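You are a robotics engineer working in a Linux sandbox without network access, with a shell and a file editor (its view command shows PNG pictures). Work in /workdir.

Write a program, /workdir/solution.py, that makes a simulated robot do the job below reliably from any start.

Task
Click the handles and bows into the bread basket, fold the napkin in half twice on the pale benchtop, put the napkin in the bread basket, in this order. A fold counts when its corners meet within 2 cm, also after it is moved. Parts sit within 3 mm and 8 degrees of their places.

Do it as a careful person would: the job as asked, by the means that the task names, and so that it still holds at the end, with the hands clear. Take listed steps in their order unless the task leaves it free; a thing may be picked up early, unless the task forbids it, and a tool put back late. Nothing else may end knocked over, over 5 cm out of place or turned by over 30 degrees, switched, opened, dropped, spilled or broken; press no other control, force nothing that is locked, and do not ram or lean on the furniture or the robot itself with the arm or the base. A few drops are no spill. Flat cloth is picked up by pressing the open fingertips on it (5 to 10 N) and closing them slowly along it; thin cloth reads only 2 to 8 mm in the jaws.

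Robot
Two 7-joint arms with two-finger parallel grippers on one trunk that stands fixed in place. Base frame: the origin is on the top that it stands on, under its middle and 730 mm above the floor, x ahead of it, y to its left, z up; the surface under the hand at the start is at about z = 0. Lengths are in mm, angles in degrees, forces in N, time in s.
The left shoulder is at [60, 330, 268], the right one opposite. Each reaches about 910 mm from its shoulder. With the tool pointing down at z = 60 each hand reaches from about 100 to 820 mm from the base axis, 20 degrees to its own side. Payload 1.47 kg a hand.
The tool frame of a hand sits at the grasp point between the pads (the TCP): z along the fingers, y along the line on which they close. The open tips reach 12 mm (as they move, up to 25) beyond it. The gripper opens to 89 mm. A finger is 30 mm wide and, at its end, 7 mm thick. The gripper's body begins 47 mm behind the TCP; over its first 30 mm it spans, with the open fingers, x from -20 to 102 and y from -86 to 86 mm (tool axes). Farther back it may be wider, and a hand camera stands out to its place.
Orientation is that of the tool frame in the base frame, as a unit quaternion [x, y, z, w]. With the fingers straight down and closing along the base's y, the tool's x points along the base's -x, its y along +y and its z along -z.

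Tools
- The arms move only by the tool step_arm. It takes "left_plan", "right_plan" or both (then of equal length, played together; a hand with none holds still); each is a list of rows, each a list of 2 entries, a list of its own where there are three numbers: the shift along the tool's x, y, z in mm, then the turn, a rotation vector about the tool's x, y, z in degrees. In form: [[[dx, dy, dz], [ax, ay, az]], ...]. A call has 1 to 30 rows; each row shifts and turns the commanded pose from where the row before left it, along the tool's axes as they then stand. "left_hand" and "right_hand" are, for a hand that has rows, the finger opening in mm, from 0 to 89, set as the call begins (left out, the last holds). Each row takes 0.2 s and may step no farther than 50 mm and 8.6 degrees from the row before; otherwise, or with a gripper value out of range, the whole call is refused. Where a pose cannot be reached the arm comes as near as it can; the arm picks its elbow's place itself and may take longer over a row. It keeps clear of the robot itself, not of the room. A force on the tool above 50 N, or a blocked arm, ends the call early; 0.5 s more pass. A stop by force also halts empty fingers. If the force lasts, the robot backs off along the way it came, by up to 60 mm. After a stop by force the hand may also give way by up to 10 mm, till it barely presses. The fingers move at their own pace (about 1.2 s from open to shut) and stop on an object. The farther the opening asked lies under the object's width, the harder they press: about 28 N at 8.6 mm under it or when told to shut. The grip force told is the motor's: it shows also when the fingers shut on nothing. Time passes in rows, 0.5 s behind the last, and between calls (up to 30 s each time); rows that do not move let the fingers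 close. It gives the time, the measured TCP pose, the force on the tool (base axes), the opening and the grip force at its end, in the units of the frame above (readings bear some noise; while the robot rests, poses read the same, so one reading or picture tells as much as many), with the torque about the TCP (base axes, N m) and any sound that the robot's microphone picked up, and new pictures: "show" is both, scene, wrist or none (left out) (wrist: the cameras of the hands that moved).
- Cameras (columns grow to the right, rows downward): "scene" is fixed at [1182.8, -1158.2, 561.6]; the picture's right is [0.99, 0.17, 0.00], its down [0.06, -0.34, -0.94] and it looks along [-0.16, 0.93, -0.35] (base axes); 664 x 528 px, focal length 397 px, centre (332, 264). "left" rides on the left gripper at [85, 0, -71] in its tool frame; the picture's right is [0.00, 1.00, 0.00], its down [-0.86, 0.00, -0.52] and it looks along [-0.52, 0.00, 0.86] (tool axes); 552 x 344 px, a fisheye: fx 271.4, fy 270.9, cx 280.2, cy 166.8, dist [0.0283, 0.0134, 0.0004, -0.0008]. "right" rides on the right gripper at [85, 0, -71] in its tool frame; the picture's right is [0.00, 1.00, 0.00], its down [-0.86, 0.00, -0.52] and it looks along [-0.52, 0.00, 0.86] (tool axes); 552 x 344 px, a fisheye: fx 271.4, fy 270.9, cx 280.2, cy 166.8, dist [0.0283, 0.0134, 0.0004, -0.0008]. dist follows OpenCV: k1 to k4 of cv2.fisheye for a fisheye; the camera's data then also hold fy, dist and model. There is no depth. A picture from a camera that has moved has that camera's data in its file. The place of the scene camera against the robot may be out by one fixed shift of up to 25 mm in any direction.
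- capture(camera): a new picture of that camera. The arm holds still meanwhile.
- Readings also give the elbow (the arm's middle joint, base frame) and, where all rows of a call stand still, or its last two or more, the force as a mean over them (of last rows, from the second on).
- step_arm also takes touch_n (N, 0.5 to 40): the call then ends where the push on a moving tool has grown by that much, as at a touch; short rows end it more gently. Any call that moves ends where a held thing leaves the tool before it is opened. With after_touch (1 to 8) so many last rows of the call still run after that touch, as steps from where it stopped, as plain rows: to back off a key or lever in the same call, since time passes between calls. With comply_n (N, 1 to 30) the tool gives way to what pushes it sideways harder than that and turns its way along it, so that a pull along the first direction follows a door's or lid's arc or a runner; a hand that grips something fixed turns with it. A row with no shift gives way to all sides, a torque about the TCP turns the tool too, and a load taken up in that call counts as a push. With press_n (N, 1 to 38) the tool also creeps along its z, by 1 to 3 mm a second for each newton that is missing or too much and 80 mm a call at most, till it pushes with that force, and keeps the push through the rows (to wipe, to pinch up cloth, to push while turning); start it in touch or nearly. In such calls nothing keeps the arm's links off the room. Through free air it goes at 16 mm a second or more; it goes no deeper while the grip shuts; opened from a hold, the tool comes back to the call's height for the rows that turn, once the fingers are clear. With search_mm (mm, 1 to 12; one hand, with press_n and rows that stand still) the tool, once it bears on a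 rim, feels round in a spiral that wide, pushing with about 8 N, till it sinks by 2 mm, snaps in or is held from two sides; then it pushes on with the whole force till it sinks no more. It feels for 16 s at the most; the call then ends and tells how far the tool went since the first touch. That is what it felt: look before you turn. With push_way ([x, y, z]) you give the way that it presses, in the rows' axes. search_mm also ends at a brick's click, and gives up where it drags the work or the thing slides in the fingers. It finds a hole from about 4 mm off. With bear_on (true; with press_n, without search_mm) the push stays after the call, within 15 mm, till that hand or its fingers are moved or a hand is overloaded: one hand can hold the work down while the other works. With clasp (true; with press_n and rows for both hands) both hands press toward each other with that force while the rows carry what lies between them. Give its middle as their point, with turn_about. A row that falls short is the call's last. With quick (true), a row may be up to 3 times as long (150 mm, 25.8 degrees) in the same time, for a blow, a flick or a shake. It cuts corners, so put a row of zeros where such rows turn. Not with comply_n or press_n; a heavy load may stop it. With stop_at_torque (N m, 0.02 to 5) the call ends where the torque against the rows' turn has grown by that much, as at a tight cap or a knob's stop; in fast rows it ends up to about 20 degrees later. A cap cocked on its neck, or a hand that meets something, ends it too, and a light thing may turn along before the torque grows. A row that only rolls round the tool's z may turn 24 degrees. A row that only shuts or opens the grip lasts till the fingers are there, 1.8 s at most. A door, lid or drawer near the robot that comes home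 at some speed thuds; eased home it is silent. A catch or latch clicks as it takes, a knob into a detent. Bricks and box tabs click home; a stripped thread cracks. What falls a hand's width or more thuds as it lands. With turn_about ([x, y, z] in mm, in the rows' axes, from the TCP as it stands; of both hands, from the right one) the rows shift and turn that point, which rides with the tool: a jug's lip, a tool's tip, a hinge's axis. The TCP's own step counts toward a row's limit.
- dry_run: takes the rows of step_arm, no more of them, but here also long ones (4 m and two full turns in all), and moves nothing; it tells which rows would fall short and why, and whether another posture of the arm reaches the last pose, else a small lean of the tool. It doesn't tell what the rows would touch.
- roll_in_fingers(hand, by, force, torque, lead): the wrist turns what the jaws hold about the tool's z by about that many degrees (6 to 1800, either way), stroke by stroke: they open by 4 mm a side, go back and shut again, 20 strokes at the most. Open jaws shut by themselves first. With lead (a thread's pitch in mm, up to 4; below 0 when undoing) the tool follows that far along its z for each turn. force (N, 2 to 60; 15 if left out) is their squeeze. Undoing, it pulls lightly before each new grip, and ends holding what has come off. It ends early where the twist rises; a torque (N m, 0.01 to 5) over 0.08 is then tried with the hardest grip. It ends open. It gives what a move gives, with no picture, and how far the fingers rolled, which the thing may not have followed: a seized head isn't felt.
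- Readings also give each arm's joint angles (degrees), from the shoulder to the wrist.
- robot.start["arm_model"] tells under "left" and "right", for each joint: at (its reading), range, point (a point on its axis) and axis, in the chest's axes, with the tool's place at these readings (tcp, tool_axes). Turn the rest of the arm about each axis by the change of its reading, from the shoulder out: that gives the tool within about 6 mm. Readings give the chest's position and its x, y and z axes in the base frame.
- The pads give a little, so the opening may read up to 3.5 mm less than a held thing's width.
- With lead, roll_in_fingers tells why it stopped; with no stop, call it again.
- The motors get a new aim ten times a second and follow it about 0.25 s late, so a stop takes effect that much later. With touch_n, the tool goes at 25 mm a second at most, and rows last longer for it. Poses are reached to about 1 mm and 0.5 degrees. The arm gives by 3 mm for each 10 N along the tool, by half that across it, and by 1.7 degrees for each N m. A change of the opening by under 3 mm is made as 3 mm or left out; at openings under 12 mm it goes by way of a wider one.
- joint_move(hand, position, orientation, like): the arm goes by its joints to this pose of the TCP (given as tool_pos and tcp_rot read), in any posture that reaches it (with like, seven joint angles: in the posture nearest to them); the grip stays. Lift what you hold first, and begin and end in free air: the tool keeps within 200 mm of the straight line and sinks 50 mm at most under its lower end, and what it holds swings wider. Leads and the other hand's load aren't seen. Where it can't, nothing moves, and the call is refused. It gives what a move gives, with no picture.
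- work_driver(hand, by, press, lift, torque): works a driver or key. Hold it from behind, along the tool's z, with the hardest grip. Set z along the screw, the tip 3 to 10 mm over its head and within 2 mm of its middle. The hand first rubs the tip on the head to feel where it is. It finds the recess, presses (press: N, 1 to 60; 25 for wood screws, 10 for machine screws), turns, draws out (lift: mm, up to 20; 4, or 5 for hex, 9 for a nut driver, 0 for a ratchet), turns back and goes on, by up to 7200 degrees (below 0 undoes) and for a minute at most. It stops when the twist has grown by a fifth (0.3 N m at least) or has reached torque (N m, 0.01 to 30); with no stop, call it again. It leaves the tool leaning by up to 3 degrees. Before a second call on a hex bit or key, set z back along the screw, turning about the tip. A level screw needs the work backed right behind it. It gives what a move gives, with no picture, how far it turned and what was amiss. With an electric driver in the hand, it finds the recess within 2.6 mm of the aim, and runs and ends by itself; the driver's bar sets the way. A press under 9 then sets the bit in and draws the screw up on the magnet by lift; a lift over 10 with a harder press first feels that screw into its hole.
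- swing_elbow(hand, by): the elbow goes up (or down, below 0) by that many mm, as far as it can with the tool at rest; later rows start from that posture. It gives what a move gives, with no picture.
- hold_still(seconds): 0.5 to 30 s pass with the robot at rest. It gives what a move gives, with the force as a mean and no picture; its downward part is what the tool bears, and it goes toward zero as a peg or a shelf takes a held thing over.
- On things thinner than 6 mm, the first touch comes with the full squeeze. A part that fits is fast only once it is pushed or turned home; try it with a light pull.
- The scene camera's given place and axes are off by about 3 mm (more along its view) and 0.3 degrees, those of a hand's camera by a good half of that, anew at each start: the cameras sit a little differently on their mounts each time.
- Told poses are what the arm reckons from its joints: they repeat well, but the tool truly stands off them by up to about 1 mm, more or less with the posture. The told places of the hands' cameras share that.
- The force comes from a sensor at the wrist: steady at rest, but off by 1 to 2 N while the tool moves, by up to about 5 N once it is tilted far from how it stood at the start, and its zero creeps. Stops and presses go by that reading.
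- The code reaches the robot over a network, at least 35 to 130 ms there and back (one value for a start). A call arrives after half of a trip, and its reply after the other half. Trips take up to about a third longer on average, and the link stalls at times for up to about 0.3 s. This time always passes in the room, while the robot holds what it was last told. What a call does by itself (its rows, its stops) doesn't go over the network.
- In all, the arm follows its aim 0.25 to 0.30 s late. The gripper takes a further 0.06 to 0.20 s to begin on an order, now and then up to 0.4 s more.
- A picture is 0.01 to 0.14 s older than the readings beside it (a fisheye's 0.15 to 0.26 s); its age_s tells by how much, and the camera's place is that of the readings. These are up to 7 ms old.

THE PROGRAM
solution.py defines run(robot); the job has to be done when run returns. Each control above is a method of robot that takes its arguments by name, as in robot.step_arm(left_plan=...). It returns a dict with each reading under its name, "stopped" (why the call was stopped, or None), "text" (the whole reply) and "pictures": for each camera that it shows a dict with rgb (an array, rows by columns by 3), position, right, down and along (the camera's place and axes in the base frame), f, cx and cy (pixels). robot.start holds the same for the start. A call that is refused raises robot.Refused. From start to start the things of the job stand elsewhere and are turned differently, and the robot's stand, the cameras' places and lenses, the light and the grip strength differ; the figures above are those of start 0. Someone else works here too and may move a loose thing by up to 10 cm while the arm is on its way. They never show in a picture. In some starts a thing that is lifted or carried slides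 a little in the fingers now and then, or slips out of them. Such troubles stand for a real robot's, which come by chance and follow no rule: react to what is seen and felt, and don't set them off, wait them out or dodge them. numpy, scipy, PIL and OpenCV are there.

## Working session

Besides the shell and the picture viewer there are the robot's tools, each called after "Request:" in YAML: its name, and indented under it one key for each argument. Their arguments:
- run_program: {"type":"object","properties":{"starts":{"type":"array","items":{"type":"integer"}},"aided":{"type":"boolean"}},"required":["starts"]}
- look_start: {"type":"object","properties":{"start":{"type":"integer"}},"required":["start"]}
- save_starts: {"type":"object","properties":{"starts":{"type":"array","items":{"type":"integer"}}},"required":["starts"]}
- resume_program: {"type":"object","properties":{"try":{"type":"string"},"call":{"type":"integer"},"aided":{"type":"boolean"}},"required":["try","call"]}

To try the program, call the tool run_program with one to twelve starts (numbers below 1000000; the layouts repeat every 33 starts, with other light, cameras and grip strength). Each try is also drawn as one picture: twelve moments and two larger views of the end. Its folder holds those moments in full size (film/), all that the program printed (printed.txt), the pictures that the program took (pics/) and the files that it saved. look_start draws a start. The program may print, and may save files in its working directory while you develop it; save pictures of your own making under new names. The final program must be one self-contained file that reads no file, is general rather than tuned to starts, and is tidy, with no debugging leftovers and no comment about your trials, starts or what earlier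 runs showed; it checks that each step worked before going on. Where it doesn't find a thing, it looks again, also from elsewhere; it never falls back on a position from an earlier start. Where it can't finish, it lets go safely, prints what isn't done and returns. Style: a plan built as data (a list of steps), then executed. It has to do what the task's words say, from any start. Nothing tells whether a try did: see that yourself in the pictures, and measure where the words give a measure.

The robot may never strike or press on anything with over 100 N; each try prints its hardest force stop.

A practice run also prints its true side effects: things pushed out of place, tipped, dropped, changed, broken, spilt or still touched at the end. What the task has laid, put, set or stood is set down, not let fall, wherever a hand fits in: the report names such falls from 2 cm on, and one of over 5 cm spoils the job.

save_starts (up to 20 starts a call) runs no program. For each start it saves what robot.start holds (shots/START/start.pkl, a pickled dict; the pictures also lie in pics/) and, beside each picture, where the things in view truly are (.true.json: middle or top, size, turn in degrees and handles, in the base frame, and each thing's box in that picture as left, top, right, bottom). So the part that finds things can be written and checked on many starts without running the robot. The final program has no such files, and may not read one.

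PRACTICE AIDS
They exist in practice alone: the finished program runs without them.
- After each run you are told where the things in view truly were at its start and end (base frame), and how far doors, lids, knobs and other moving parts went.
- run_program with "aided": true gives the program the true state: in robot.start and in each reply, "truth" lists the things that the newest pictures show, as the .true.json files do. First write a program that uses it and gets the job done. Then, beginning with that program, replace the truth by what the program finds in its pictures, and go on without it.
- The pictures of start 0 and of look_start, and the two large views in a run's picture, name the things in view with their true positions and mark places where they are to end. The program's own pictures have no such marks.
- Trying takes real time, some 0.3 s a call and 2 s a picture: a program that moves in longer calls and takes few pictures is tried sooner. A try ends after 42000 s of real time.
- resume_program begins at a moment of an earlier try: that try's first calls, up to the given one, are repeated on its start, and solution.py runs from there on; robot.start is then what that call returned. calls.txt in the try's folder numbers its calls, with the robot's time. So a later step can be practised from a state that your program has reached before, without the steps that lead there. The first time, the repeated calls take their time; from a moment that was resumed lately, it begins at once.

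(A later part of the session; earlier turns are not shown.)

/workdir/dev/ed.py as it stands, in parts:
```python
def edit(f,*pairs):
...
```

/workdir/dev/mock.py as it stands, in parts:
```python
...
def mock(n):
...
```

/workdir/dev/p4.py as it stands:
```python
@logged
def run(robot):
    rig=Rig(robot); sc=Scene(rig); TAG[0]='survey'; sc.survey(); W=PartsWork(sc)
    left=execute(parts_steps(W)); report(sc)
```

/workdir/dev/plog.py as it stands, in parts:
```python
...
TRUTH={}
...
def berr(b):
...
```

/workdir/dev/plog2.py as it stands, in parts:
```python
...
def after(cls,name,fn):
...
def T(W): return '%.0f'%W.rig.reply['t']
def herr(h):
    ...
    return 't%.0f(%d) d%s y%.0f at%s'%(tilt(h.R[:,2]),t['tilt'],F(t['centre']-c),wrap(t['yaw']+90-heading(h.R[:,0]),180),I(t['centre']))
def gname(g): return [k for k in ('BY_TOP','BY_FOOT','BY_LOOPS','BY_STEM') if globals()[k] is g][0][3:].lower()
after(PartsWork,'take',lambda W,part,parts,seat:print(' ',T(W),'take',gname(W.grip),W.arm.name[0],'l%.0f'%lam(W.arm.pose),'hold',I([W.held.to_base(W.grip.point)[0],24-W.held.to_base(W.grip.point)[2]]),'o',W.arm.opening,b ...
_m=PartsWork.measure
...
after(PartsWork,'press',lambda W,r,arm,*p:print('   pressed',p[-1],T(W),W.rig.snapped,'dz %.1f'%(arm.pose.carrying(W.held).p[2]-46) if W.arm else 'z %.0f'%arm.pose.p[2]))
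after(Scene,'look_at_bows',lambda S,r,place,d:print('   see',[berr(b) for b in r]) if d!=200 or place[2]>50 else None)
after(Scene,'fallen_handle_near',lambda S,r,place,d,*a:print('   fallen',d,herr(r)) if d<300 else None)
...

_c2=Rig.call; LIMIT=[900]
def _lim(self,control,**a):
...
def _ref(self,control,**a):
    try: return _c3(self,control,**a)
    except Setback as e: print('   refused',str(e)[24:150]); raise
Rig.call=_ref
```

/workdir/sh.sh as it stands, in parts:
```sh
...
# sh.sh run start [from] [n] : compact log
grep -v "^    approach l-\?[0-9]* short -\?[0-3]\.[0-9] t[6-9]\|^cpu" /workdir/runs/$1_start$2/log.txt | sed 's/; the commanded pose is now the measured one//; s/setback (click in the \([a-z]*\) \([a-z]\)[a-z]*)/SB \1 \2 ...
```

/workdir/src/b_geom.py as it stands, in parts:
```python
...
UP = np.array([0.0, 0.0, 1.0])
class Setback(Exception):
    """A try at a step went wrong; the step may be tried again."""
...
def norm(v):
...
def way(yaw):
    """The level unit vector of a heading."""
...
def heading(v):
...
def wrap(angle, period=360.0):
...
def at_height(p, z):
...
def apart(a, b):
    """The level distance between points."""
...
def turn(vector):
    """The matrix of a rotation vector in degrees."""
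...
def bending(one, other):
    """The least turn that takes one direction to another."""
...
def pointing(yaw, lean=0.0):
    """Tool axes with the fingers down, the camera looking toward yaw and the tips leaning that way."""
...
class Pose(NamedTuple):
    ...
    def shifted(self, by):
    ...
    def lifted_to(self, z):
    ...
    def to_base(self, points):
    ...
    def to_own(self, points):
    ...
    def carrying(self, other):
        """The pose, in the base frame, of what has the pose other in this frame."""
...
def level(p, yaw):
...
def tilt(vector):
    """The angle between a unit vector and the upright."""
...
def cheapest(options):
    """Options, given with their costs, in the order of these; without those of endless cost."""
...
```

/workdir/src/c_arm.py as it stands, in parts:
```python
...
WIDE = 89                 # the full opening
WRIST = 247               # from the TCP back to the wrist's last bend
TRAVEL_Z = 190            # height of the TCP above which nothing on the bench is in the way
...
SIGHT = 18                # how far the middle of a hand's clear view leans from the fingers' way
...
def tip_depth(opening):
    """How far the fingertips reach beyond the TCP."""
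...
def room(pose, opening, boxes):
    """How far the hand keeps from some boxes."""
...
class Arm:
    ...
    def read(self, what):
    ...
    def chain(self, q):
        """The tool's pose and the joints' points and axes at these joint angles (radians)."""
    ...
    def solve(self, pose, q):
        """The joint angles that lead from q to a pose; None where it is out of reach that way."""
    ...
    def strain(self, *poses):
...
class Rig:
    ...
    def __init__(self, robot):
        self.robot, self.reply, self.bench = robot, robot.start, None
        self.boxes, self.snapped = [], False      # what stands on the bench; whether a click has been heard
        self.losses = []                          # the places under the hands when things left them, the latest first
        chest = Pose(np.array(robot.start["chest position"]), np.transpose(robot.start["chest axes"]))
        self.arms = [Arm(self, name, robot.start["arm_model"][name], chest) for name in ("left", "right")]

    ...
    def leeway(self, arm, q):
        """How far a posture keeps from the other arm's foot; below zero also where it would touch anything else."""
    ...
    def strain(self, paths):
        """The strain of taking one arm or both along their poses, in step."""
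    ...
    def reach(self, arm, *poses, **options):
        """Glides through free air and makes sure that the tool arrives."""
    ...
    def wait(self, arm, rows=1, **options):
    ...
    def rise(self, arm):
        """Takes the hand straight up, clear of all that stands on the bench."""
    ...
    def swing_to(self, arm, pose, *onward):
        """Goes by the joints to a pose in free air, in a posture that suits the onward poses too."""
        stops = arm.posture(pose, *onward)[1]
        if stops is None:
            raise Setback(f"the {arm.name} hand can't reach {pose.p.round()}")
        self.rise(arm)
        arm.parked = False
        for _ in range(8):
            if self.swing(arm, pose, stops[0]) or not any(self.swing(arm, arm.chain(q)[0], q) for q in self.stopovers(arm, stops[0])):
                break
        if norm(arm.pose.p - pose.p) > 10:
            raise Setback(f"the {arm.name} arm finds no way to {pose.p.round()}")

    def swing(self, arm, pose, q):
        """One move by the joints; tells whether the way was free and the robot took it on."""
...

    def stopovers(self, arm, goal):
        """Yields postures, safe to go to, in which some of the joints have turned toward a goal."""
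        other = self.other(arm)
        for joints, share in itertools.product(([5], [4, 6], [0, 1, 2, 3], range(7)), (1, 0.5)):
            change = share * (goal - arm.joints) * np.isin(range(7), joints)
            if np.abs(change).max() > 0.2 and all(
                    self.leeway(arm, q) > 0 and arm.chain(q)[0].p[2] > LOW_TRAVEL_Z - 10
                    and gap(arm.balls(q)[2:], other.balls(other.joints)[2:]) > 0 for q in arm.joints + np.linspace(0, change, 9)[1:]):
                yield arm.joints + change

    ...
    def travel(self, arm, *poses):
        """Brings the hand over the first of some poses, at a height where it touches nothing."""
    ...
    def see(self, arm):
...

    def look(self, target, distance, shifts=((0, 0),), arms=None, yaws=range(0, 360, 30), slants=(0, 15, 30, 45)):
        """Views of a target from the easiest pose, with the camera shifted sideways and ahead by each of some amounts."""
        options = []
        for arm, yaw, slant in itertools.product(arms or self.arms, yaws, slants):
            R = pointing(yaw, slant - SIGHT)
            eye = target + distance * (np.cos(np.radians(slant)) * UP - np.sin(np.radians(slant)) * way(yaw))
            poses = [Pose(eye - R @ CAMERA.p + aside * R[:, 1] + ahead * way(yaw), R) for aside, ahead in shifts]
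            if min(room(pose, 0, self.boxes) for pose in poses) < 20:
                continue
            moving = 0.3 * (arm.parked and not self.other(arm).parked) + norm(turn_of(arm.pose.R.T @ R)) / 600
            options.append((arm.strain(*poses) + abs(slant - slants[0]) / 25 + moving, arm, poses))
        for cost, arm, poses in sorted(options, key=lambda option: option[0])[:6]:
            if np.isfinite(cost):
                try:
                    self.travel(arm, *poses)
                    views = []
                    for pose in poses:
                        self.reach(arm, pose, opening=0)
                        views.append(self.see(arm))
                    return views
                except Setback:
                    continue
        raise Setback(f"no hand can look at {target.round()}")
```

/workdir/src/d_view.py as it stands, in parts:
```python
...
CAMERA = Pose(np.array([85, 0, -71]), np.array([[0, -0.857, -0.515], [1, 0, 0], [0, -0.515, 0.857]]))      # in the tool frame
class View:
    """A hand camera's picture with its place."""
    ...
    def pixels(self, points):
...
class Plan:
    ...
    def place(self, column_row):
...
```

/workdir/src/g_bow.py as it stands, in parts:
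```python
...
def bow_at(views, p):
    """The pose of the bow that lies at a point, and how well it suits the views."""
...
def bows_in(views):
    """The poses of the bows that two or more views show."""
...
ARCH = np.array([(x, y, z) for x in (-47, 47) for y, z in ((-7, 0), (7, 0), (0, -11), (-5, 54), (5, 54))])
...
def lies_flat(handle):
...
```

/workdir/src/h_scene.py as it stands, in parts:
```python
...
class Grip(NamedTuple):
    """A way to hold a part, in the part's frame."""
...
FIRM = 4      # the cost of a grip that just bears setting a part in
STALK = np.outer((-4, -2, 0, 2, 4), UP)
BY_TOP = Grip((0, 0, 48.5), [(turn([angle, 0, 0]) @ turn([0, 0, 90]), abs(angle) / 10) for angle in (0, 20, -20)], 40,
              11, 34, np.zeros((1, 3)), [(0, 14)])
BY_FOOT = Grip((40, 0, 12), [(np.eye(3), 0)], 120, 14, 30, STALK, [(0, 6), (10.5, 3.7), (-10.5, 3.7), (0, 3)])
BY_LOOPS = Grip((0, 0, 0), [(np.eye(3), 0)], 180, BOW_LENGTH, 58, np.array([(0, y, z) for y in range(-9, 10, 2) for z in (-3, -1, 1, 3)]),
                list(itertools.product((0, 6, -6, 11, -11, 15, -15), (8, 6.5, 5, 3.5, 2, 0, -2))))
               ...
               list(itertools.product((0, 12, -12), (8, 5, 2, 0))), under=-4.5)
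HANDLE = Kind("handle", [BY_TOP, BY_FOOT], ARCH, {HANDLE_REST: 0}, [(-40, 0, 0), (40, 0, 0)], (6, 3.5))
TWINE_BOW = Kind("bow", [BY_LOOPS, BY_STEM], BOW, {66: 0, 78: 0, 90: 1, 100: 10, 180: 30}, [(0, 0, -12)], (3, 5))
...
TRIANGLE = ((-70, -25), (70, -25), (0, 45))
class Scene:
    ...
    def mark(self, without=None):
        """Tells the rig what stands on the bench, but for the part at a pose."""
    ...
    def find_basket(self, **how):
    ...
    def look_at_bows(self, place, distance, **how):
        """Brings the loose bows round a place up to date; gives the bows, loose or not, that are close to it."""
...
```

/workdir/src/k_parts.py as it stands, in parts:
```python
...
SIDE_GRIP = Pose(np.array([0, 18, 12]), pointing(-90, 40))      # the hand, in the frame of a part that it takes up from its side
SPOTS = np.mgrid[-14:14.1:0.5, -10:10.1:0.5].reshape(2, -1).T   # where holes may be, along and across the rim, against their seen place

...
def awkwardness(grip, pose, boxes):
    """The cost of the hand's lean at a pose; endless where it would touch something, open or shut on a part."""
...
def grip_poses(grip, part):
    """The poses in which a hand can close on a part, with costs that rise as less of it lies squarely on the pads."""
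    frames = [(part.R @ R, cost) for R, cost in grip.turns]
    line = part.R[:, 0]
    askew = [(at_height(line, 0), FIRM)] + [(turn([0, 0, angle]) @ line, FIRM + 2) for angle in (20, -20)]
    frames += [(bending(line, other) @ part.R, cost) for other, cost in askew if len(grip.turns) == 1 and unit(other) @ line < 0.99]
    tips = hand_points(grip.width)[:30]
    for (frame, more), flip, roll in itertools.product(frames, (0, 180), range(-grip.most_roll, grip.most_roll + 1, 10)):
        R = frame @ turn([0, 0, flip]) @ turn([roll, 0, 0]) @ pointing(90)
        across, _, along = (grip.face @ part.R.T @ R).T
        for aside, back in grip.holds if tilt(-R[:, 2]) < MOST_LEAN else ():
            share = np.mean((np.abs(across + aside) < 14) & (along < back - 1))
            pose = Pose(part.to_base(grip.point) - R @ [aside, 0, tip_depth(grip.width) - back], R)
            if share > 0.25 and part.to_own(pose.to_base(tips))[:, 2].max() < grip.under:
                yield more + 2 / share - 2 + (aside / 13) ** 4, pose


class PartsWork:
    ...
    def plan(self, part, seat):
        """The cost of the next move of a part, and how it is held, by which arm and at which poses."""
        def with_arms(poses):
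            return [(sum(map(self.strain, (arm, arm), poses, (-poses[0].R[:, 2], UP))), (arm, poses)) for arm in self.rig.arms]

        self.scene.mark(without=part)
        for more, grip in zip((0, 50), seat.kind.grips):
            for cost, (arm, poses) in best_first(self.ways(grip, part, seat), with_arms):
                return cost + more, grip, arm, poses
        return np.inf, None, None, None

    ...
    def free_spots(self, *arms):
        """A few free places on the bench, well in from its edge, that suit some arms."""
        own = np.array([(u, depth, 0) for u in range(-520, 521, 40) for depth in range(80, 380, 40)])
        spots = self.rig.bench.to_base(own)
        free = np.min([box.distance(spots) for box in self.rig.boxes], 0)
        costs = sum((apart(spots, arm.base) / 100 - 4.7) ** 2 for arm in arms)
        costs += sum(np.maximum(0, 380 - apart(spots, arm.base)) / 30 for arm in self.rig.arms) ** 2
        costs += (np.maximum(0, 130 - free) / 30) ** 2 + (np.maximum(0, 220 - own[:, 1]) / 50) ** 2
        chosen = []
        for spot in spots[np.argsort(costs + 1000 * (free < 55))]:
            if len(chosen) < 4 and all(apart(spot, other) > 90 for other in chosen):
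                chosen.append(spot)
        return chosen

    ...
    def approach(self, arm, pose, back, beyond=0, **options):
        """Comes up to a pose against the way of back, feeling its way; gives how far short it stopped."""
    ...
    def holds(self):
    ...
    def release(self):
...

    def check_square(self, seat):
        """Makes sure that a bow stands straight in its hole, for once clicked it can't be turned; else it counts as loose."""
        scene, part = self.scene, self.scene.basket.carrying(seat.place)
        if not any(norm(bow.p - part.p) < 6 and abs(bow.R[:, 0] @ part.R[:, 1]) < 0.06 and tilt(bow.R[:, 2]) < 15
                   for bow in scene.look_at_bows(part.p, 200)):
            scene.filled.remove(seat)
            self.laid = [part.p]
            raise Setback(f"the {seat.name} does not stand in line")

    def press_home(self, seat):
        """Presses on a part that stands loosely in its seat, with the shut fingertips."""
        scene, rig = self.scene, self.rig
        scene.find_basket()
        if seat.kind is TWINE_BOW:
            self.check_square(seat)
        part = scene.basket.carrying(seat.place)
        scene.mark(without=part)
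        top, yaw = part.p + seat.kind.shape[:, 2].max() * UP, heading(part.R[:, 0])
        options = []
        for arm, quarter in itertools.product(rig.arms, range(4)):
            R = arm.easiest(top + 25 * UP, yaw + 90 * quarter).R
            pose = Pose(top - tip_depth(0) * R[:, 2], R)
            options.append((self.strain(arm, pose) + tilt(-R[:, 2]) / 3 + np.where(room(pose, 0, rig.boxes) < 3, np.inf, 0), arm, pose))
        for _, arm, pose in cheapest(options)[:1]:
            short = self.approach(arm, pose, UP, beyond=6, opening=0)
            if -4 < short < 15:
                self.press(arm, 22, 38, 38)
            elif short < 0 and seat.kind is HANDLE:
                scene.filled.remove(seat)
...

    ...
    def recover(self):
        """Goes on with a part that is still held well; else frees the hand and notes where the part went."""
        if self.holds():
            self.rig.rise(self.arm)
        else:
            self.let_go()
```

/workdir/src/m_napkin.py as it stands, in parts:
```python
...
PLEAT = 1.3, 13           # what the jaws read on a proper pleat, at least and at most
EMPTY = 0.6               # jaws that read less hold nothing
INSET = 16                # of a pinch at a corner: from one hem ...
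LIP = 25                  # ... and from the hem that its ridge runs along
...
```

```bash
cd /workdir; cat src/g_bow.py
```

```text
# ---------------------------------------------------------------- seeing the loose parts
# A part's frame has x along it and the pegs along -z; its origin lies amid a bow's loops, or between a handle's feet.

LOOP = np.array([(5, 3.3), (10, 6.7), (15, 9), (19, 7.9), (21.2, 4), (21.7, 0)])
LOOP = np.vstack([LOOP, LOOP[-2::-1] * [1, -1]])
TWINE = np.array([np.c_[LOOP * [side * long, wide], [z] * len(LOOP)] for side in (1, -1)
                  for long, wide, z in ((1, 1, 2.5), (1, 1, -2.5), (0.88, 0.9, 0), (0.76, 0.7, 0))])
KNOT = np.vstack([cylinder(6.2, -4, 4), cylinder(3, 5.8)])
COLLAR, PEG = cylinder(5.9, -4, -12), np.vstack([cylinder(2.8, -12, -21), cylinder(1.5, -23)])
BOW = np.vstack([TWINE.reshape(-1, 3), KNOT, COLLAR, PEG])
BOW_LENGTH = 46.7


def redness(rgb):
    """From 0 for all else to 1 for the bows' twine."""
    return ((log_ratio(rgb, 0, 1) - 0.5 * log_ratio(rgb, 1, 2) - 0.3) / 0.4).clip(0, 1) * (rgb[..., 0] > 25)


class BowSight:
    """The part of a view that shows a bow."""
    ZOOM = 2

    def __init__(self, view, p, length=BOW_LENGTH):
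        self.shape = BOW * [length / BOW_LENGTH, 1, 1]      # it gives in a grip
        self.view, self.scale = view, self.ZOOM * view.focal[0] / norm(p - view.eye.p)      # pixels to a mm
        self.size = int(80 * self.scale)
        self.corner = view.pixels(p) - self.size / 2 / self.ZOOM
        at = np.dstack(np.meshgrid(*[np.arange(self.size) / self.ZOOM] * 2)) + self.corner
        red, warmth, self.free = (cv2.remap(image.astype(np.float32), at.astype(np.float32), None, cv2.INTER_LINEAR)
                                  for image in (redness(view.rgb), view.tones[..., 0], view.free))
        wood = ((warmth - np.median(warmth[red >= 0.9 * red.max()]) - 0.14) / 0.16).clip(0, 1)
        self.twine, self.wood = (2 * red - 1) * self.free, (wood - blur(wood, 5 * self.scale) - red - 0.1) * self.free

    def match(self, pose):
        """The area, in square mm, over which a bow drawn at a pose agrees with the picture, less that where it doesn't."""
        at = (16 * self.ZOOM * (self.view.pixels(pose.to_base(self.shape)) - self.corner)).astype(np.int32)
        twine, knot, collar, peg = np.split(at, np.cumsum([TWINE.size // 3, len(KNOT), len(COLLAR)]))
        drawn = np.zeros((self.size, self.size), np.uint8)
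        behind = pose.to_own(self.view.eye.p)[2] > 0
        for layer in (2, 1) if behind else (1, 2):
            for part in (collar, peg) if layer == 2 else (knot,):
                cv2.fillConvexPoly(drawn, cv2.convexHull(part), layer, shift=4)
            if layer == 1:
                cv2.polylines(drawn, twine.reshape(len(TWINE), -1, 2), False, 1, round(3.2 * self.scale) - 1, shift=4)
        return (self.twine[drawn == 1].sum() + self.wood[drawn == 2].sum()) / self.scale ** 2


def fit_bow(sights, guess, shifts, turns, rounds, trust=1):
    """The pose that suits the sights best, and how well, given a guess and the likely size of three shifts and of its own turns."""
    def pose(x):
        return turned(guess, x[3:] * turns).shifted(x[:3] @ shifts)

    best = optimize.minimize(lambda x: trust * x @ x / 2 - np.mean([sight.match(pose(x)) for sight in sights]), np.zeros(6),
                             method="Nelder-Mead", options=dict(initial_simplex=np.eye(7, 6), maxfev=rounds))
    return pose(best.x), -best.fun


def settled(part, *tilts):
    """The pose made exact, where it is close to one of the tilts at which the part stands or lies on a flat top."""
    for rest, side in itertools.product(tilts, (1, -1)):
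        R = turn([0, 0, heading(part.R[:, 0])]) @ turn([side * rest, 0, 0])
        if norm(turn_of(R.T @ part.R)) < 7:
            return Pose(part.p, R)
    return part


def bow_at(views, p):
    """The pose of the bow that lies at a point, and how well it suits the views."""
    sights = [BowSight(view, p) for view in views if view.sample(p[None, None], view.free).all()]
    tries = [Pose(p, turn([0, 0, yaw]) @ turn([0, pitch, 0]) @ turn([roll, 0, 0])) for yaw in range(0, 180, 15)
             for pitch in (-30, 0, 30) for roll in range(0, 360, 45)]
    tries.sort(key=lambda pose: -sum(sight.match(pose) for sight in sights))
    fits = [fit_bow(sights, pose, 2 * np.eye(3), (15, 10, 8), 80) for pose in tries[:6]]
    for _ in range(2):
        best = max(fits, key=lambda fit: fit[1])[0]
        fits = [fit_bow(sights, turned(best, [over, 0, 0]), np.eye(3), (6, 4, 3), 150) for over in (0, 180)]
    return max(fits, key=lambda fit: fit[1])


def bows_in(views):
    """The poses of the bows that two or more views show."""
    spots = []
    for view in views:
        red = (redness(view.rgb) > 0.5) & (view.free > 0)
        labels, count = ndimage.label(cv2.dilate(red.astype(np.uint8), np.ones((3, 3)), iterations=int(1500 / view.eye.p[2])))
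        for label in range(1, count + 1):
            points = view.on_level(np.argwhere(red & (labels == label))[:, ::-1], 15)
            distance = norm(points.mean(0) - view.eye.p)
            if distance < 700 and len(points) * (distance / view.focal[0]) ** 2 > 150:
                parts = min(3, 1 + int(np.ptp(points, axis=0).max() / 65))      # bows that touch in the picture
                middles = cluster.vq.kmeans(points, parts, seed=0)[0]
                spots += [(view.eye.p, middle) for middle in middles]
    found, tried = [], []
    for (eye, p), (other_eye, other_p) in itertools.combinations(spots, 2):
        if norm(eye - other_eye) > 30 and apart(p, other_p) < 45:
            p, miss = meeting(np.array([eye, other_eye]), [p, other_p])
            if miss < 5 and -10 < p[2] < 80 and all(norm(p - known) > 12 for known in tried):
                tried.append(p)
                pose, match = bow_at(views, p)
                if match > 230 and all(norm(pose.p - bow.p) > 10 for bow in found):
                    found.append(settled(pose, 0, 66, 90, 180))
    return found


def arch_edges():
    """The edges of a handle that lies with its top toward y."""
    rope = [((40, 34.5, 0) * way(angle) + (0, -8, 7), unit((34.5, 40, 0) * way(angle)), 5.3) for angle in range(3, 180, 6)]
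    feet = [((x, y, 7), way(0), radius) for x in (-40, 40) for y, radius in ((-10, 7), (-14, 7), (-18, 7), (-26, 3.5), (-30, 3.5))]
    ends = [((x, -33, 7), way(90), 0) for x in (-41, -39, 39, 41)]
    return np.array([(*p + side * radius * normal, *-side * normal, 1, -0.5 * (radius == 5.3))
                     for p, normal, radius in rope + feet + ends for side in ((1, -1) if radius else (-1,))])


ARCH_EDGES = arch_edges()
ARCH = np.array([(x, y, z) for x in (-47, 47) for y, z in ((-7, 0), (7, 0), (0, -11), (-5, 54), (5, 54))])
HANDLE_REST = 93      # the tilt at which a handle lies


def lies_flat(handle):
    return handle.p[2] < 10 and abs(tilt(handle.R[:, 2]) - HANDLE_REST) < 0.1


def handle_at(views, flat):
    """The pose of a handle that lies near a level pose, maybe aslant, and how well it suits the views."""
    def fit(x):
        for step in (4, 2):
            best = optimize.minimize(lambda x: -agreement(views, ARCH_EDGES, turned(flat, x[3:]).shifted(x[:3]), step), x,
                                     method="Nelder-Mead", options=dict(initial_simplex=x + 2 * step * np.eye(7, 6), maxfev=400))
            x = best.x
        return turned(flat, x[3:]).shifted(x[:3]), -best.fun

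    pose, score = max((fit(np.array([0, 0, z, 0, 0, 0])) for z in (0, 12, 24)), key=lambda found: found[1])
    handle = settled(pose.carrying(Pose(np.array([0, -22, 7]), turn([-90, 0, 0]))), HANDLE_REST)
    return handle.lifted_to(7.5) if lies_flat(handle) else handle, score
```

```bash
cd /workdir; cat > /tmp/q.py <<'EOF'
exec(open('dev/off.py').read())
for d in sorted(glob.glob('runs/106_*')):
    L=pickle.load(open(d+'/log.pkl','rb')); out=[]; last=-99
    for l in L:
        b=[t for t in l['truth'] if t['name']=='bread basket' and 'centre' in t]
        if not b: continue
        K=level(at_height(b[0]['centre'],0),b[0]['yaw'])
        for t in l['truth']:
            if t['name']=='twine bow' and 49.6<t['centre'][2]<60 and l['tag']=='look_at_bows':
                if l['t']-last>15: out.append('%d:y%.1f t%d z%.1f'%(l['t'],wrap(t['yaw']-b[0]['yaw'],180),t['tilt'],t['centre'][2]))
                last=l['t']
    print(d[-3:],' | '.join(out))
EOF
python3 /tmp/q.py; for s in 166 172 179 182 187 194 195; do echo $s $(grep "stand in line\|pressed 38" runs/106_start$s/log.txt | sed 's/.*stand in line/REJ/; s/ *pressed 38 \([0-9]*\) \(.\).*/\1\2/'); done
```

```text
166 319:y-11.0 t0 z50.0 | 381:y1.0 t0 z50.0 | 590:y7.0 t0 z50.0 | 656:y1.0 t0 z50.0 | 809:y12.0 t0 z50.0
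169 332:y0.0 t0 z50.0 | 352:y0.0 t0 z50.0 | 485:y2.0 t0 z50.0 | 645:y-1.0 t0 z50.0
172 329:y6.0 t0 z50.0 | 394:y4.0 t0 z50.0 | 467:y0.0 t0 z50.0 | 806:y0.0 t0 z50.0
179 297:y0.0 t0 z50.0 | 402:y-3.0 t0 z50.0 | 590:y-14.0 t0 z50.0 | 665:y-3.0 t0 z50.0 | 700:y0.0 t0 z50.0 | 764:y2.0 t0 z50.0
182 332:y8.0 t0 z50.0 | 416:y-5.0 t0 z50.0 | 501:y7.0 t0 z50.0 | 581:y0.0 t0 z50.0 | 620:y16.0 t0 z50.0 | 821:y0.0 t0 z50.0 | 860:y2.0 t0 z50.0
183 339:y1.0 t0 z50.0 | 498:y0.0 t0 z50.0 | 661:y0.0 t0 z50.0
185 
187 335:y0.0 t0 z50.0 | 459:y-1.0 t0 z50.0 | 494:y-8.0 t0 z50.0 | 614:y-1.0 t0 z50.0 | 777:y0.0 t0 z50.0 | 815:y-12.0 t0 z50.0
194 504:y0.0 t0 z50.0 | 607:y9.0 t33 z55.0 | 698:y1.0 t0 z50.0 | 733:y0.0 t0 z50.0 | 770:y0.0 t0 z50.0 | 809:y4.0 t0 z50.0
195 435:y0.0 t0 z50.0 | 688:y-9.0 t0 z50.0 | 752:y0.0 t0 z50.0
166 REJ 403T REJ 674T REJ
172 REJ REJ 492T 833T
179 319T 422T REJ 689F REJ 788T
182 REJ REJ REJ 608F REJ 847F 886T
187 364T 482F REJ 638T 803F REJ
194 326T 529T REJ 722F 759F 796F 835T
195 178T 456T REJ 772T
```

```bash
cd /workdir; cat > /tmp/q.py <<'EOF'
exec(open('dev/off.py').read())
def I(v): return str(np.round(v).astype(int).tolist()).replace(' ','')
L=pickle.load(open('runs/106_start172/log.pkl','rb')); B=Pose(*L[-1]['bench']); last=None
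for l in L:
    s=[I(B.to_own(t['centre'])) for t in l['truth'] if t['name']=='twine bow']
    if s!=last and l['t']>200: print(int(l['t']),l['tag'],'tool',I(B.to_own(l['tool'][0])),*s)
    last=s
EOF
python3 /tmp/q.py | cut -c1-150 | head -50; grep -n "^2[23][0-9]\.\|^5[78][0-9]\.\|^69[0-9]\." runs/106_start172/calls.txt | head -5; head -3 runs/106_start172/calls.txt | cut -c1-200
```

```text
234 measure tool [-287,111,189] [-307,239,19] [-182,121,19] [-290,100,162]
241 measure tool [315,237,237] [-307,239,19] [-182,121,19] [3,-126,-722]
280 measure tool [-305,226,190] [-307,240,166] [-182,121,19] [3,-126,-722]
287 measure tool [289,216,236] [293,216,211] [-182,121,19] [3,-126,-722]
289 measure tool [192,191,236] [196,191,211] [-182,121,19] [3,-126,-722]
294 measure tool [379,332,176] [379,341,152] [-182,121,19] [3,-126,-722]
324 approach tool [320,235,236] [379,338,50] [-182,121,19] [3,-126,-722]
357 measure tool [378,339,191] [379,338,165] [-182,121,19] [3,-126,-722]
360 measure tool [322,235,236] [316,230,212] [-182,121,19] [3,-126,-722]
362 measure tool [393,305,237] [388,300,213] [-182,121,19] [3,-126,-722]
366 measure tool [378,332,176] [378,336,151] [-182,121,19] [3,-126,-722]
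389 approach tool [320,235,237] [379,338,50] [-182,121,19] [3,-126,-722]
425 measure tool [378,338,190] [378,339,166] [-182,121,19] [3,-126,-722]
429 measure tool [322,235,236] [318,230,213] [-182,121,19] [3,-126,-722]
431 measure tool [391,305,236] [387,300,213] [-182,121,19] [3,-126,-722]
435 measure tool [378,332,176] [379,337,152] [-182,121,19] [3,-126,-722]
461 approach tool [321,235,237] [377,338,50] [-182,121,19] [3,-126,-722]
500 look_at_bows tool [-134,55,125] [379,338,49] [-182,121,19] [3,-126,-722]
528 measure tool [-188,100,190] [379,338,49] [-180,122,167] [3,-126,-722]
548 look_at_bows tool [-342,410,106] [379,338,49] [-402,367,11] [3,-126,-722]
575 measure tool [-397,345,190] [379,338,49] [-403,368,174] [3,-126,-722]
585 measure tool [321,235,237] [379,338,49] [-43,19,14] [3,-126,-722]
638 measure tool [-54,27,190] [379,338,49] [-41,19,177] [3,-126,-722]
663 look_at_bows tool [-426,287,106] [379,338,49] [-405,376,8] [3,-126,-722]
686 measure tool [-401,364,190] [379,338,49] [-404,376,167] [3,-126,-722]
695 measure tool [289,215,236] [379,338,49] [295,217,210] [3,-126,-722]
702 measure tool [321,234,236] [379,338,49] [138,126,8] [3,-126,-722]
755 measure tool [143,128,191] [379,338,49] [137,125,164] [3,-126,-722]
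757 measure tool [320,233,236] [379,338,49] [319,230,209] [3,-126,-722]
759 measure tool [391,305,236] [379,338,49] [389,302,208] [3,-126,-722]
762 measure tool [321,362,174] [379,338,49] [324,364,148] [3,-126,-722]
800 approach tool [321,234,236] [378,339,49] [308,338,50] [3,-126,-722]
837 look_at_bows tool [252,146,234] [377,340,49] [307,339,49] [3,-126,-722]
1 8.3 s joint_move
2 11.4 s joint_move
3 13.0 s step_arm
```

```bash
cd /workdir; grep -n "BENCH_EDGES" -B1 -A3 src/f_things.py | head -20; grep -n "def agreement" -A14 src/f_things.py; cat > /tmp/q.py <<'EOF'
exec(open('dev/off.py').read())
L=pickle.load(open('runs/106_start185/log.pkl','rb')); ims=[]
ls=[l for l in L if l['tag']=='fallen_handle_near'][-90:]
p=np.array([293,-464,20.])
c=[l for l in ls if apart(View(l['pic'],0).eye.p,p)<130 and View(l['pic'],0).eye.p[2]<250][-3:]
for l in c:
    v=View(l['pic'],0); x,y=v.pixels(p).astype(int); ims.append(cv2.resize(np.pad(l['pic']['rgb'],((90,90),(90,90),(0,0)))[y:y+180,x:x+180,::-1],None,fx=2,fy=2))
L=pickle.load(open('runs/106_start195/log.pkl','rb')); p=np.array([255,-504,19.])
c=[l for l in L if l['tag']=='look_at_bows' and norm(View(l['pic'],0).eye.p-p)<240][-3:]
for l in c:
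    v=View(l['pic'],0); x,y=v.pixels(p).astype(int); ims.append(cv2.resize(np.pad(l['pic']['rgb'],((90,90),(90,90),(0,0)))[y:y+180,x:x+180,::-1],None,fx=2,fy=2)); print(l['t'],v.eye.p)
vs=[View(l['pic'],0,Pose(*l['mount'])) for l in c]; b,m=bow_at(vs,p+[0,0,0]); print(b.p,tilt(b.R[:,2]),m, len(bows_in(vs)))
cv2.imwrite('/tmp/m.png',np.vstack([np.hstack(ims[:3]),np.hstack(ims[3:])]))
EOF
python3 /tmp/q.py
```

```text
11-DARK = 0.25                # how much darker than the rim an empty hole is at least
12:BENCH_EDGES = outline(-615, 615, 0, BENCH_DEPTH, 0, 1, 0.3)
13:BENCH_EDGES = BENCH_EDGES[BENCH_EDGES[:, 1] < 450]
14-BOARD_EDGES = np.vstack([outline(-130, 130, -60, 60, 7, 0.8, -0.5), outline(-7, 107, -47, 47, 22, 0.3, 1),
15-                         outline(-122, -48, -52, 52, 22, 0.2, 0.6)])
16-BASKET_EDGES = np.vstack([outline(-125, 125, -125, 125, RIM_Z, 1, 0), outline(-110, 110, -110, 110, RIM_Z, 0, -0.5)])
20:def agreement(views, edges, pose, reach):
21-    """How well the views show some edges at a pose, from -1 to 1; what no view shows counts nothing."""
22-    total = weight = 0
23-    for view in views:
24-        points = pose.to_base([edges[:, :3] + reach * edges[:, 3:6], edges[:, :3] - reach * edges[:, 3:6]])
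25-        inside, outside = view.sample(points, view.tones)
26-        seen = view.sample(points, view.free).min(0)
27-        total, weight = total + seen * (np.tanh((inside - outside) / 0.2) * edges[:, 6:]).sum(1), weight + seen
28-    return (total / np.maximum(weight, 1)).sum() / np.abs(edges[:, 6:]).sum()
29-
30-
31-def locate(views, edges, frame, size, yaws):
32-    """The pose, within a patch of the bench, at which the views show some edges best, and how well they do."""
33-    plan = Plan(frame.lifted_to(edges[:, 2].mean()), size, 4)
34-    slopes, weight = 0, 0
852.5 [ 442.8 -529.6  159.2]
854.5 [ 372.  -650.9  159.7]
856.0 [ 347.  -555.9  158.9]
[ 259.7 -506.2   19.4] 142.0430635458374 167.11669182197204 0
```

View /tmp/m.png

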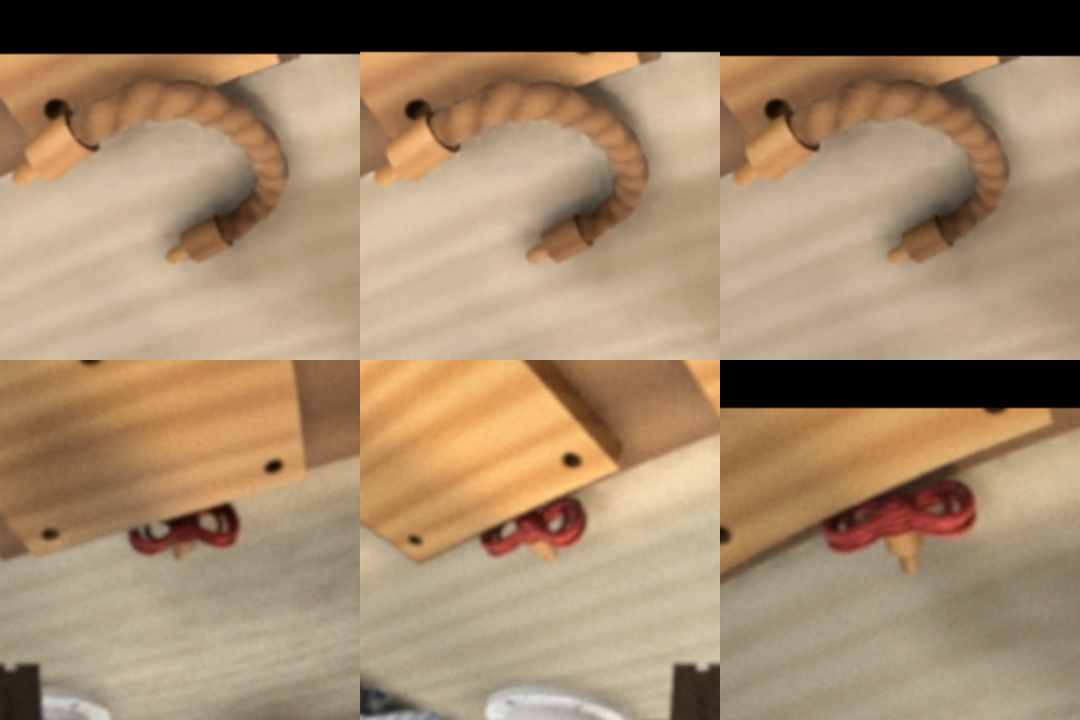

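```bash
cd /workdir; cat dev/mock.py | head -70; cat > /tmp/q.py <<'EOF'
exec(open('dev/mock.py').read())
m,rig,sc=mock(30); target=np.array([255,-504,19.]); arm=rig.arms[1]
for slant in (0,15,30,45):
    row=[]
    for yaw in range(0,360,30):
        R = pointing(yaw, slant - SIGHT)
        eye = target + 200 * (np.cos(np.radians(slant)) * UP - np.sin(np.radians(slant)) * way(yaw))
        poses = [Pose(eye - R @ CAMERA.p + aside * R[:, 1] + ahead * way(yaw), R) for aside, ahead in TRIANGLE]
        row.append('%.1f/%d'%(arm.strain(*poses),min(room(p,0,rig.boxes) for p in poses)))
    print(slant,*row)
EOF
python3 /tmp/q.py
```

```text
exec(open('/workdir/dev/off.py').read()); exec(open('/workdir/dev/dbg.py').read()); exec(open('/workdir/dev/ts.py').read())
import json,copy
class Mock:
    class Refused(Exception): pass
    def __init__(self,n):
        self.start=pickle.load(open(f'/workdir/shots/{n}/start.pkl','rb'))
        self.T=[];
        for f in sorted(glob.glob(f'/workdir/shots/{n}/**/*.true.json',recursive=True)):
            for t in json.load(open(f))['things']:
                if not any(t['name']==o['name'] and t.get('centre',t.get('top'))==o.get('centre',o.get('top')) for o in self.T): self.T.append(t)
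        self.s={k:v for k,v in self.start.items() if k!='pictures'}; self.rig=None; self.grip=2.0; self.calls=0
    def setq(self,arm,q):
        P=arm.chain(q)[0]; self.s[arm.name+'_joint angles']=np.degrees(q).tolist()
    def setp(self,arm,P):
        self.s[arm.name+'_tool_pos']=P.p.tolist(); self.s[arm.name+'_tcp_rot']=Rotation.from_matrix(P.R).as_quat().tolist()
    def out(self): self.s['stopped']=None; self.s['text']=''; self.calls+=1; return dict(self.s)
    def step_arm(self,**a):
        if a.get('touch_n') and 'left_plan' in a and 'right_plan' in a:
            n=max(0,int((283-apart(*[x.pose.p for x in self.rig.arms]))/10)); a={**a,'left_plan':a['left_plan'][:min(n,2)],'right_plan':a['right_plan'][:min(n,2)]}
        for arm in self.rig.arms:
            P=arm.pose; q=arm.joints
            for sh,sp in a.get(arm.name+'_plan',[]):
                P=Pose(P.to_base(sh),P.R@turn(sp)); q2=arm.solve(P,q)
                if q2 is None: print('   MOCK unreachable',arm.name,self.rig.bench.to_own(P.p).round())
                else: q=q2
            self.setp(arm,P); self.setq(arm,q)
            if arm.name+'_hand' in a: self.s[arm.name+'_opening']=max(a[arm.name+'_hand'],self.grip)
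        self.s['t']+=0.5+0.2*max(len(a.get(n+'_plan',[])) for n in('left','right'))
        return self.out()
    def joint_move(self,hand,position,orientation,like):
        arm=[a for a in self.rig.arms if a.name==hand][0]
        self.setp(arm,Pose(np.array(position),Rotation.from_quat(orientation).as_matrix())); self.setq(arm,np.radians(like)); self.s['t']+=2.5; return self.out()
    def dry_run(self,**a): return {'text':''}
    def hold_still(self,**a): return self.out()
def mock(n):
    m=Mock(n); rig=Rig(m); m.rig=rig; rig.bench=true_bench(m.T); rig.see=lambda arm:None
    return m,rig,TrueScene(rig,m.T)
0 3.3/75 3.6/75 5.9/75 4.6/75 inf/75 inf/75 4.9/85 3.8/75 3.2/75 3.3/75 inf/75 5.9/75
15 4.6/89 5.0/89 5.5/89 4.8/89 6.2/89 7.2/89 4.5/90 5.4/89 5.2/89 4.6/89 4.8/89 4.7/89
30 4.2/91 inf/91 3.2/91 2.1/91 2.0/91 2.0/91 2.1/91 2.8/91 4.2/91 4.2/91 4.0/91 4.0/91
45 inf/85 4.9/85 1.6/85 0.9/85 0.6/85 0.6/85 0.8/85 1.4/85 3.7/85 inf/85 inf/85 inf/85
```

```bash
cd /workdir; cat > /tmp/e1.py <<'EOF'
exec(open('dev/ed.py').read())
edit('src/c_arm.py',
("""        self.losses = []   ""","""        self.looks, self.vain_looks = [], []      # the targets and headings of all looks, and of those that a setback followed
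        self.losses = []   """),
("""        self.rise(arm)
        arm.parked = False
""","""        self.rise(arm)
        arm.parked = False
        if arm.opening > EMPTY and arm.read("gripper_force") > 5:
            self.swing_in(arm, stops[0])
"""),
("""WRIST = 247 ""","""EMPTY = 0.6               # jaws that read less hold nothing
WRIST = 247 """),
("""    def stopovers(self, arm, goal):
""",'''    def swing_in(self, arm, goal):
        """Goes part of the way to a goal inside the arc that leads there, so that nothing is carried along the bench's edge."""
        q = min(np.linspace(arm.joints, goal, 9)[2:-2], key=lambda q: self.bench.to_own(arm.chain(q)[0].p)[1])
        tool = arm.chain(q)[0]
        for short in np.array([220, 180, 140]) - self.bench.to_own(tool.p)[1]:
            pose = tool.shifted(short * self.bench.R[:, 1])
            stop = arm.solve(pose, q) if short > 40 and apart(tool.p, arm.pose.p) > 60 else None
            if stop is not None and self.leeway(arm, stop) > 20 and self.swing(arm, pose, stop):
                return

    def stopovers(self, arm, goal):
'''),
("""            options.append((arm.strain(*poses) + abs(slant - slants[0]) / 25 + moving, arm, poses))
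        for cost, arm, poses in sorted(options, key=lambda option: option[0])[:6]:
            if np.isfinite(cost):
                try:
                    self.travel(arm, *poses)
                    views = []
                    for pose in poses:
                        self.reach(arm, pose, opening=0)
                        views.append(self.see(arm))
                    return views
                except Setback:
                    continue
""","""            stale = sum(apart(p, target) < 40 and abs(wrap(yaw - tried)) < 50 for p, tried in self.vain_looks)
            options.append((arm.strain(*poses) + (slant / 22) ** 2 + moving + 3 * stale, arm, yaw, poses))
        for _, arm, yaw, poses in cheapest(options)[:6]:
            with contextlib.suppress(Setback):
                self.travel(arm, *poses)
                self.looks.append((target, yaw))
                views = []
                for pose in poses:
                    self.reach(arm, pose, opening=0)
                    views.append(self.see(arm))
                return views
"""),
("""arms=None, yaws=range(0, 360, 30), slants=(0, 15, 30, 45)):""","""arms=None, yaws=range(0, 360, 30)):"""),
("itertools.product(arms or self.arms, yaws, slants)","itertools.product(arms or self.arms, yaws, (0, 15, 30, 45))"))
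edit('src/m_napkin.py',("EMPTY = 0.6               # jaws that read less hold nothing\n",""))
edit('src/h_scene.py',
("""BY_LOOPS = ""","""BY_ROPE = Grip((0, 0, 48.5), [(turn([0, 90, 0]), FIRM)], 180, 11, 40, np.zeros((1, 3)), [(0, 10), (0, 5), (0, 2)])
BY_SIDES = Grip((0, 0, 0), [(turn([0, 0, 90]), 0)], 40, 18, 50, STALK, [(0, 9)])
BY_LOOPS = """),
("[BY_TOP, BY_FOOT], ARCH","[BY_TOP, BY_FOOT, BY_ROPE], ARCH"))
edit('src/g_bow.py',
("    return handle.lifted_to(7.5) if lies_flat(handle) else handle, score",
 "    sunk = max(0, -handle.to_base(ARCH)[:, 2].min())\n    return handle.lifted_to(7.5) if lies_flat(handle) else handle.shifted(sunk * UP), score"))
edit('src/k_parts.py',
("""    line = part.R[:, 0]
""","""    first = frames[0][0]
    line = first[:, 0]
"""),
("(bending(line, other) @ part.R, cost)","(bending(line, other) @ first, cost)"),
("for more, grip in zip((0, 50), seat.kind.grips):","for more, grip in zip(itertools.count(0, 50), seat.kind.grips):"),
("for u in range(-520, 521, 40) for depth in range(80, 380, 40)])","for u in range(-520, 521, 40) for depth in range(120, 380, 40)])"),
('''    def check_square(self, seat):
        """Makes sure that a bow stands straight in its hole, for once clicked it can't be turned; else it counts as loose."""
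        scene, part = self.scene, self.scene.basket.carrying(seat.place)
        if not any(norm(bow.p - part.p) < 6 and abs(bow.R[:, 0] @ part.R[:, 1]) < 0.06 and tilt(bow.R[:, 2]) < 15
                   for bow in scene.look_at_bows(part.p, 200)):
            scene.filled.remove(seat)
            self.laid = [part.p]
            raise Setback(f"the {seat.name} does not stand in line")
''','''    def straighten(self, bow):
        """Shuts the fingers on the sides of a bow that stands in its hole, which turns it into line."""
        self.scene.mark(without=bow)
        options = [(awkwardness(BY_SIDES, pose, self.rig.boxes) + self.strain(arm, pose), arm, pose)
                   for cost, pose in grip_poses(BY_SIDES, bow) if cost < FIRM for arm in self.rig.arms]
        for _, arm, pose in cheapest(options)[:1]:
            if self.approach(arm, pose, -pose.R[:, 2], opening=BY_SIDES.opening) < 4:
                self.rig.wait(arm, 3, opening=BY_SIDES.width - 4)
            self.arm, self.grip = arm, BY_SIDES
            self.release()

    def line_up(self, seat):
        """Makes sure that a bow stands straight in its hole, for once clicked it can't be turned; else it counts as loose."""
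        scene = self.scene
        for allowed in (2, 4, 4.5):
            scene.find_basket()
            part = scene.basket.carrying(seat.place)
            bows = [bow for bow in scene.look_at_bows(part.p, 200) if norm(bow.p - part.p) < 6 and tilt(bow.R[:, 2]) < 15]
            if not bows:
                break
            if abs(wrap(heading(bows[0].R[:, 0]) - heading(part.R[:, 0]), 180)) < allowed:
                return
            self.straighten(part)
        scene.filled.remove(seat)
        self.laid = [part.p]
        raise Setback(f"the {seat.name} does not stand in line")
'''),
("""        scene.find_basket()
        if seat.kind is TWINE_BOW:
            self.check_square(seat)
""","""        if seat.kind is TWINE_BOW:
            self.line_up(seat)
        else:
            scene.find_basket()
"""),
("""            pose = Pose(top - tip_depth(0) * R[:, 2], R)
""","""            pose = Pose(top - np.average(TIP_FACE @ R.T, 0, np.exp(-2 * TIP_FACE @ R[2])), R)      # its lowest part goes on top
"""),
("""SPOTS = np""","""TIP_FACE = np.array([(x, y, tip_depth(0)) for x in range(-15, 16) for y in range(-7, 8)])      # of the shut fingers
SPOTS = np"""),
('''        if self.holds():
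            self.rig.rise(self.arm)
''','''        self.rig.vain_looks += self.rig.looks[-1:]
        if self.holds():
            self.rig.rise(self.arm)
'''))
edit('dev/plog2.py',("('BY_TOP','BY_FOOT','BY_LOOPS','BY_STEM')","('BY_TOP','BY_FOOT','BY_LOOPS','BY_STEM','BY_ROPE')"),("herr(part) if W.grip is BY_FOOT","herr(part) if W.grip is not BY_TOP"),
("""after(Scene,'look_at_bows',lambda S,r,place,d:print('   see',[berr(b) for b in r]) if d!=200 or place[2]>50 else None)""",
"""def tyaw(b):
    t=min(TRUTH['twine bow'],key=lambda t:apart(t['centre'],b.p)); return 'Y%d'%wrap(t['yaw']-[k for k in TRUTH['bread basket'] if 'centre' in k][0]['yaw'],180)
after(Scene,'look_at_bows',lambda S,r,place,d:print('   see',[berr(b)+' '+(tyaw(b) if place[2]>50 else '') for b in r]) if d!=200 or place[2]>50 else None)
after(PartsWork,'straighten',lambda W,r,b:print('   straightened',T(W)))"""),
("LIMIT=[900]","LIMIT=[1300]"),
("print('   refused',str(e)[24:150]); raise","raise"))
EOF
python3 /tmp/e1.py; grep -n "slants=" src/*.py dev/{ts,nlog,g4}.py; ./mk.sh dev/dbg.py dev/plog.py dev/plog2.py dev/p4.py; cat dev/mockparts.py
```

```text
checked
exec(open('/workdir/dev/mock.py').read())
import sys
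TB=pickle.load(open('/workdir/dev/truebows.pkl','rb'))
for n in map(int,sys.argv[1:]):
    m,rig,ts=mock(n); sc=Scene(rig); sc.board,sc.basket=ts.board,ts.basket; c=rig.bench.to_own(ts.napkin_at); sc.heap=Box(rig.bench.carrying(level([c[0],c[1],0],0)),(60,150,40)); sc.mark()
    world=[Pose(*b) for b in TB[n]]; W=PartsWork(sc)
    locate=lambda views,edges,*a:(ts.board if edges is BOARD_EDGES else ts.basket,0.7)
    bows_in=lambda views:list(world)
    W.measure=lambda:None; dark_spot=lambda v,p:(p,0.4)
    fallen=[lying(HANDLE,rig.bench.to_base([np.random.uniform(-550,150),np.random.uniform(260,380),0]),np.random.uniform(0,360),93).lifted_to(7.5)]; sc.racked=sc.racked[:1]; sc.find_racked=lambda **k:sc.find_board(**k)
    while min(b.distance(fallen[0].p) for b in rig.boxes)<65: fallen[0]=lying(HANDLE,rig.bench.to_base([np.random.uniform(-550,150),np.random.uniform(60,380),0]),np.random.uniform(0,360),93).lifted_to(7.5)
    sc.find_fallen_handle=lambda *a:fallen[0]
    def take(parts,seat):
        p=min([W.plan(q,seat) for q in parts],key=lambda o:o[0]); m.grip=p[1].width if p[1] else 0
        part=PartsWork.take(W,parts,seat); print(' ',seat.kind.name[0],W.arm.name[0],'t%.0f l%.0f'%(tilt(part.R[:,2]),tilt(-W.arm.pose.R[:,2])*np.sign(-W.arm.pose.R[2,0])),int(W.firm),end=';'); world[:]=[b for b in world if b is not part]; return part
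    def release():
        b=W.arm.pose.carrying(W.held)
        if b.p[2]<40 and W.kind is HANDLE: print('layh',rig.bench.to_own(b.p).round(),end=';'); fallen[0]=lying(HANDLE,b.p,heading(b.R[:,0]),np.sign(b.R[2,1])*93).lifted_to(7.5)
        elif b.p[2]<40: print('lay t%.0f z%.0f'%(tilt(b.R[:,2]),b.p[2]),rig.bench.to_own(b.p)[:2].round(),end=';'); world.append(lying(TWINE_BOW,b.p,heading(np.cross(UP,b.R[:,2]))+180 if 0 else heading(b.R[:,0]),np.sign(b.R[2,1])*(180 if tilt(b.R[:,2])>110 else 90 if tilt(b.R[:,2])>80 else 66)))
        elif W.kind is HANDLE: rig.snapped=True
        else: world.append(sc.basket.carrying(SEATS[len(sc.filled)].place))
        PartsWork.release(W)
    def press(arm,*p):
        PartsWork.press(W,arm,*p)
        if len(p)>1: rig.snapped=True; world.pop()
    def approach(arm,pose,back,beyond=0,**k):
        try: PartsWork.approach(W,arm,pose,back,**k)
        except Setback:
            print('AP',arm.name,rig.bench.to_own(pose.p).round(),round(tilt(-pose.R[:,2])),W.strain(arm,pose),arm.strain(arm.above(pose.shifted(20*back),pose),pose.shifted(20*back),pose)); raise
        return 0
    W.feel_in=lambda pose,seat:(approach(W.arm,pose,UP),setattr(rig,'snapped',W.kind is HANDLE)); W.approach=approach; W.press=press; W.take=take; W.release=release; t0=time.time()
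    import io; o=io.StringIO()
    with contextlib.redirect_stdout(o): left=execute(parts_steps(W))
    print(' '.join(x.split('done:')[0] for x in o.getvalue().split('\n')),end=''); print(n,'left',len(left),'t %.0f'%m.s['t'],'calls',m.calls,'cpu %.0f'%(time.time()-t0))
```

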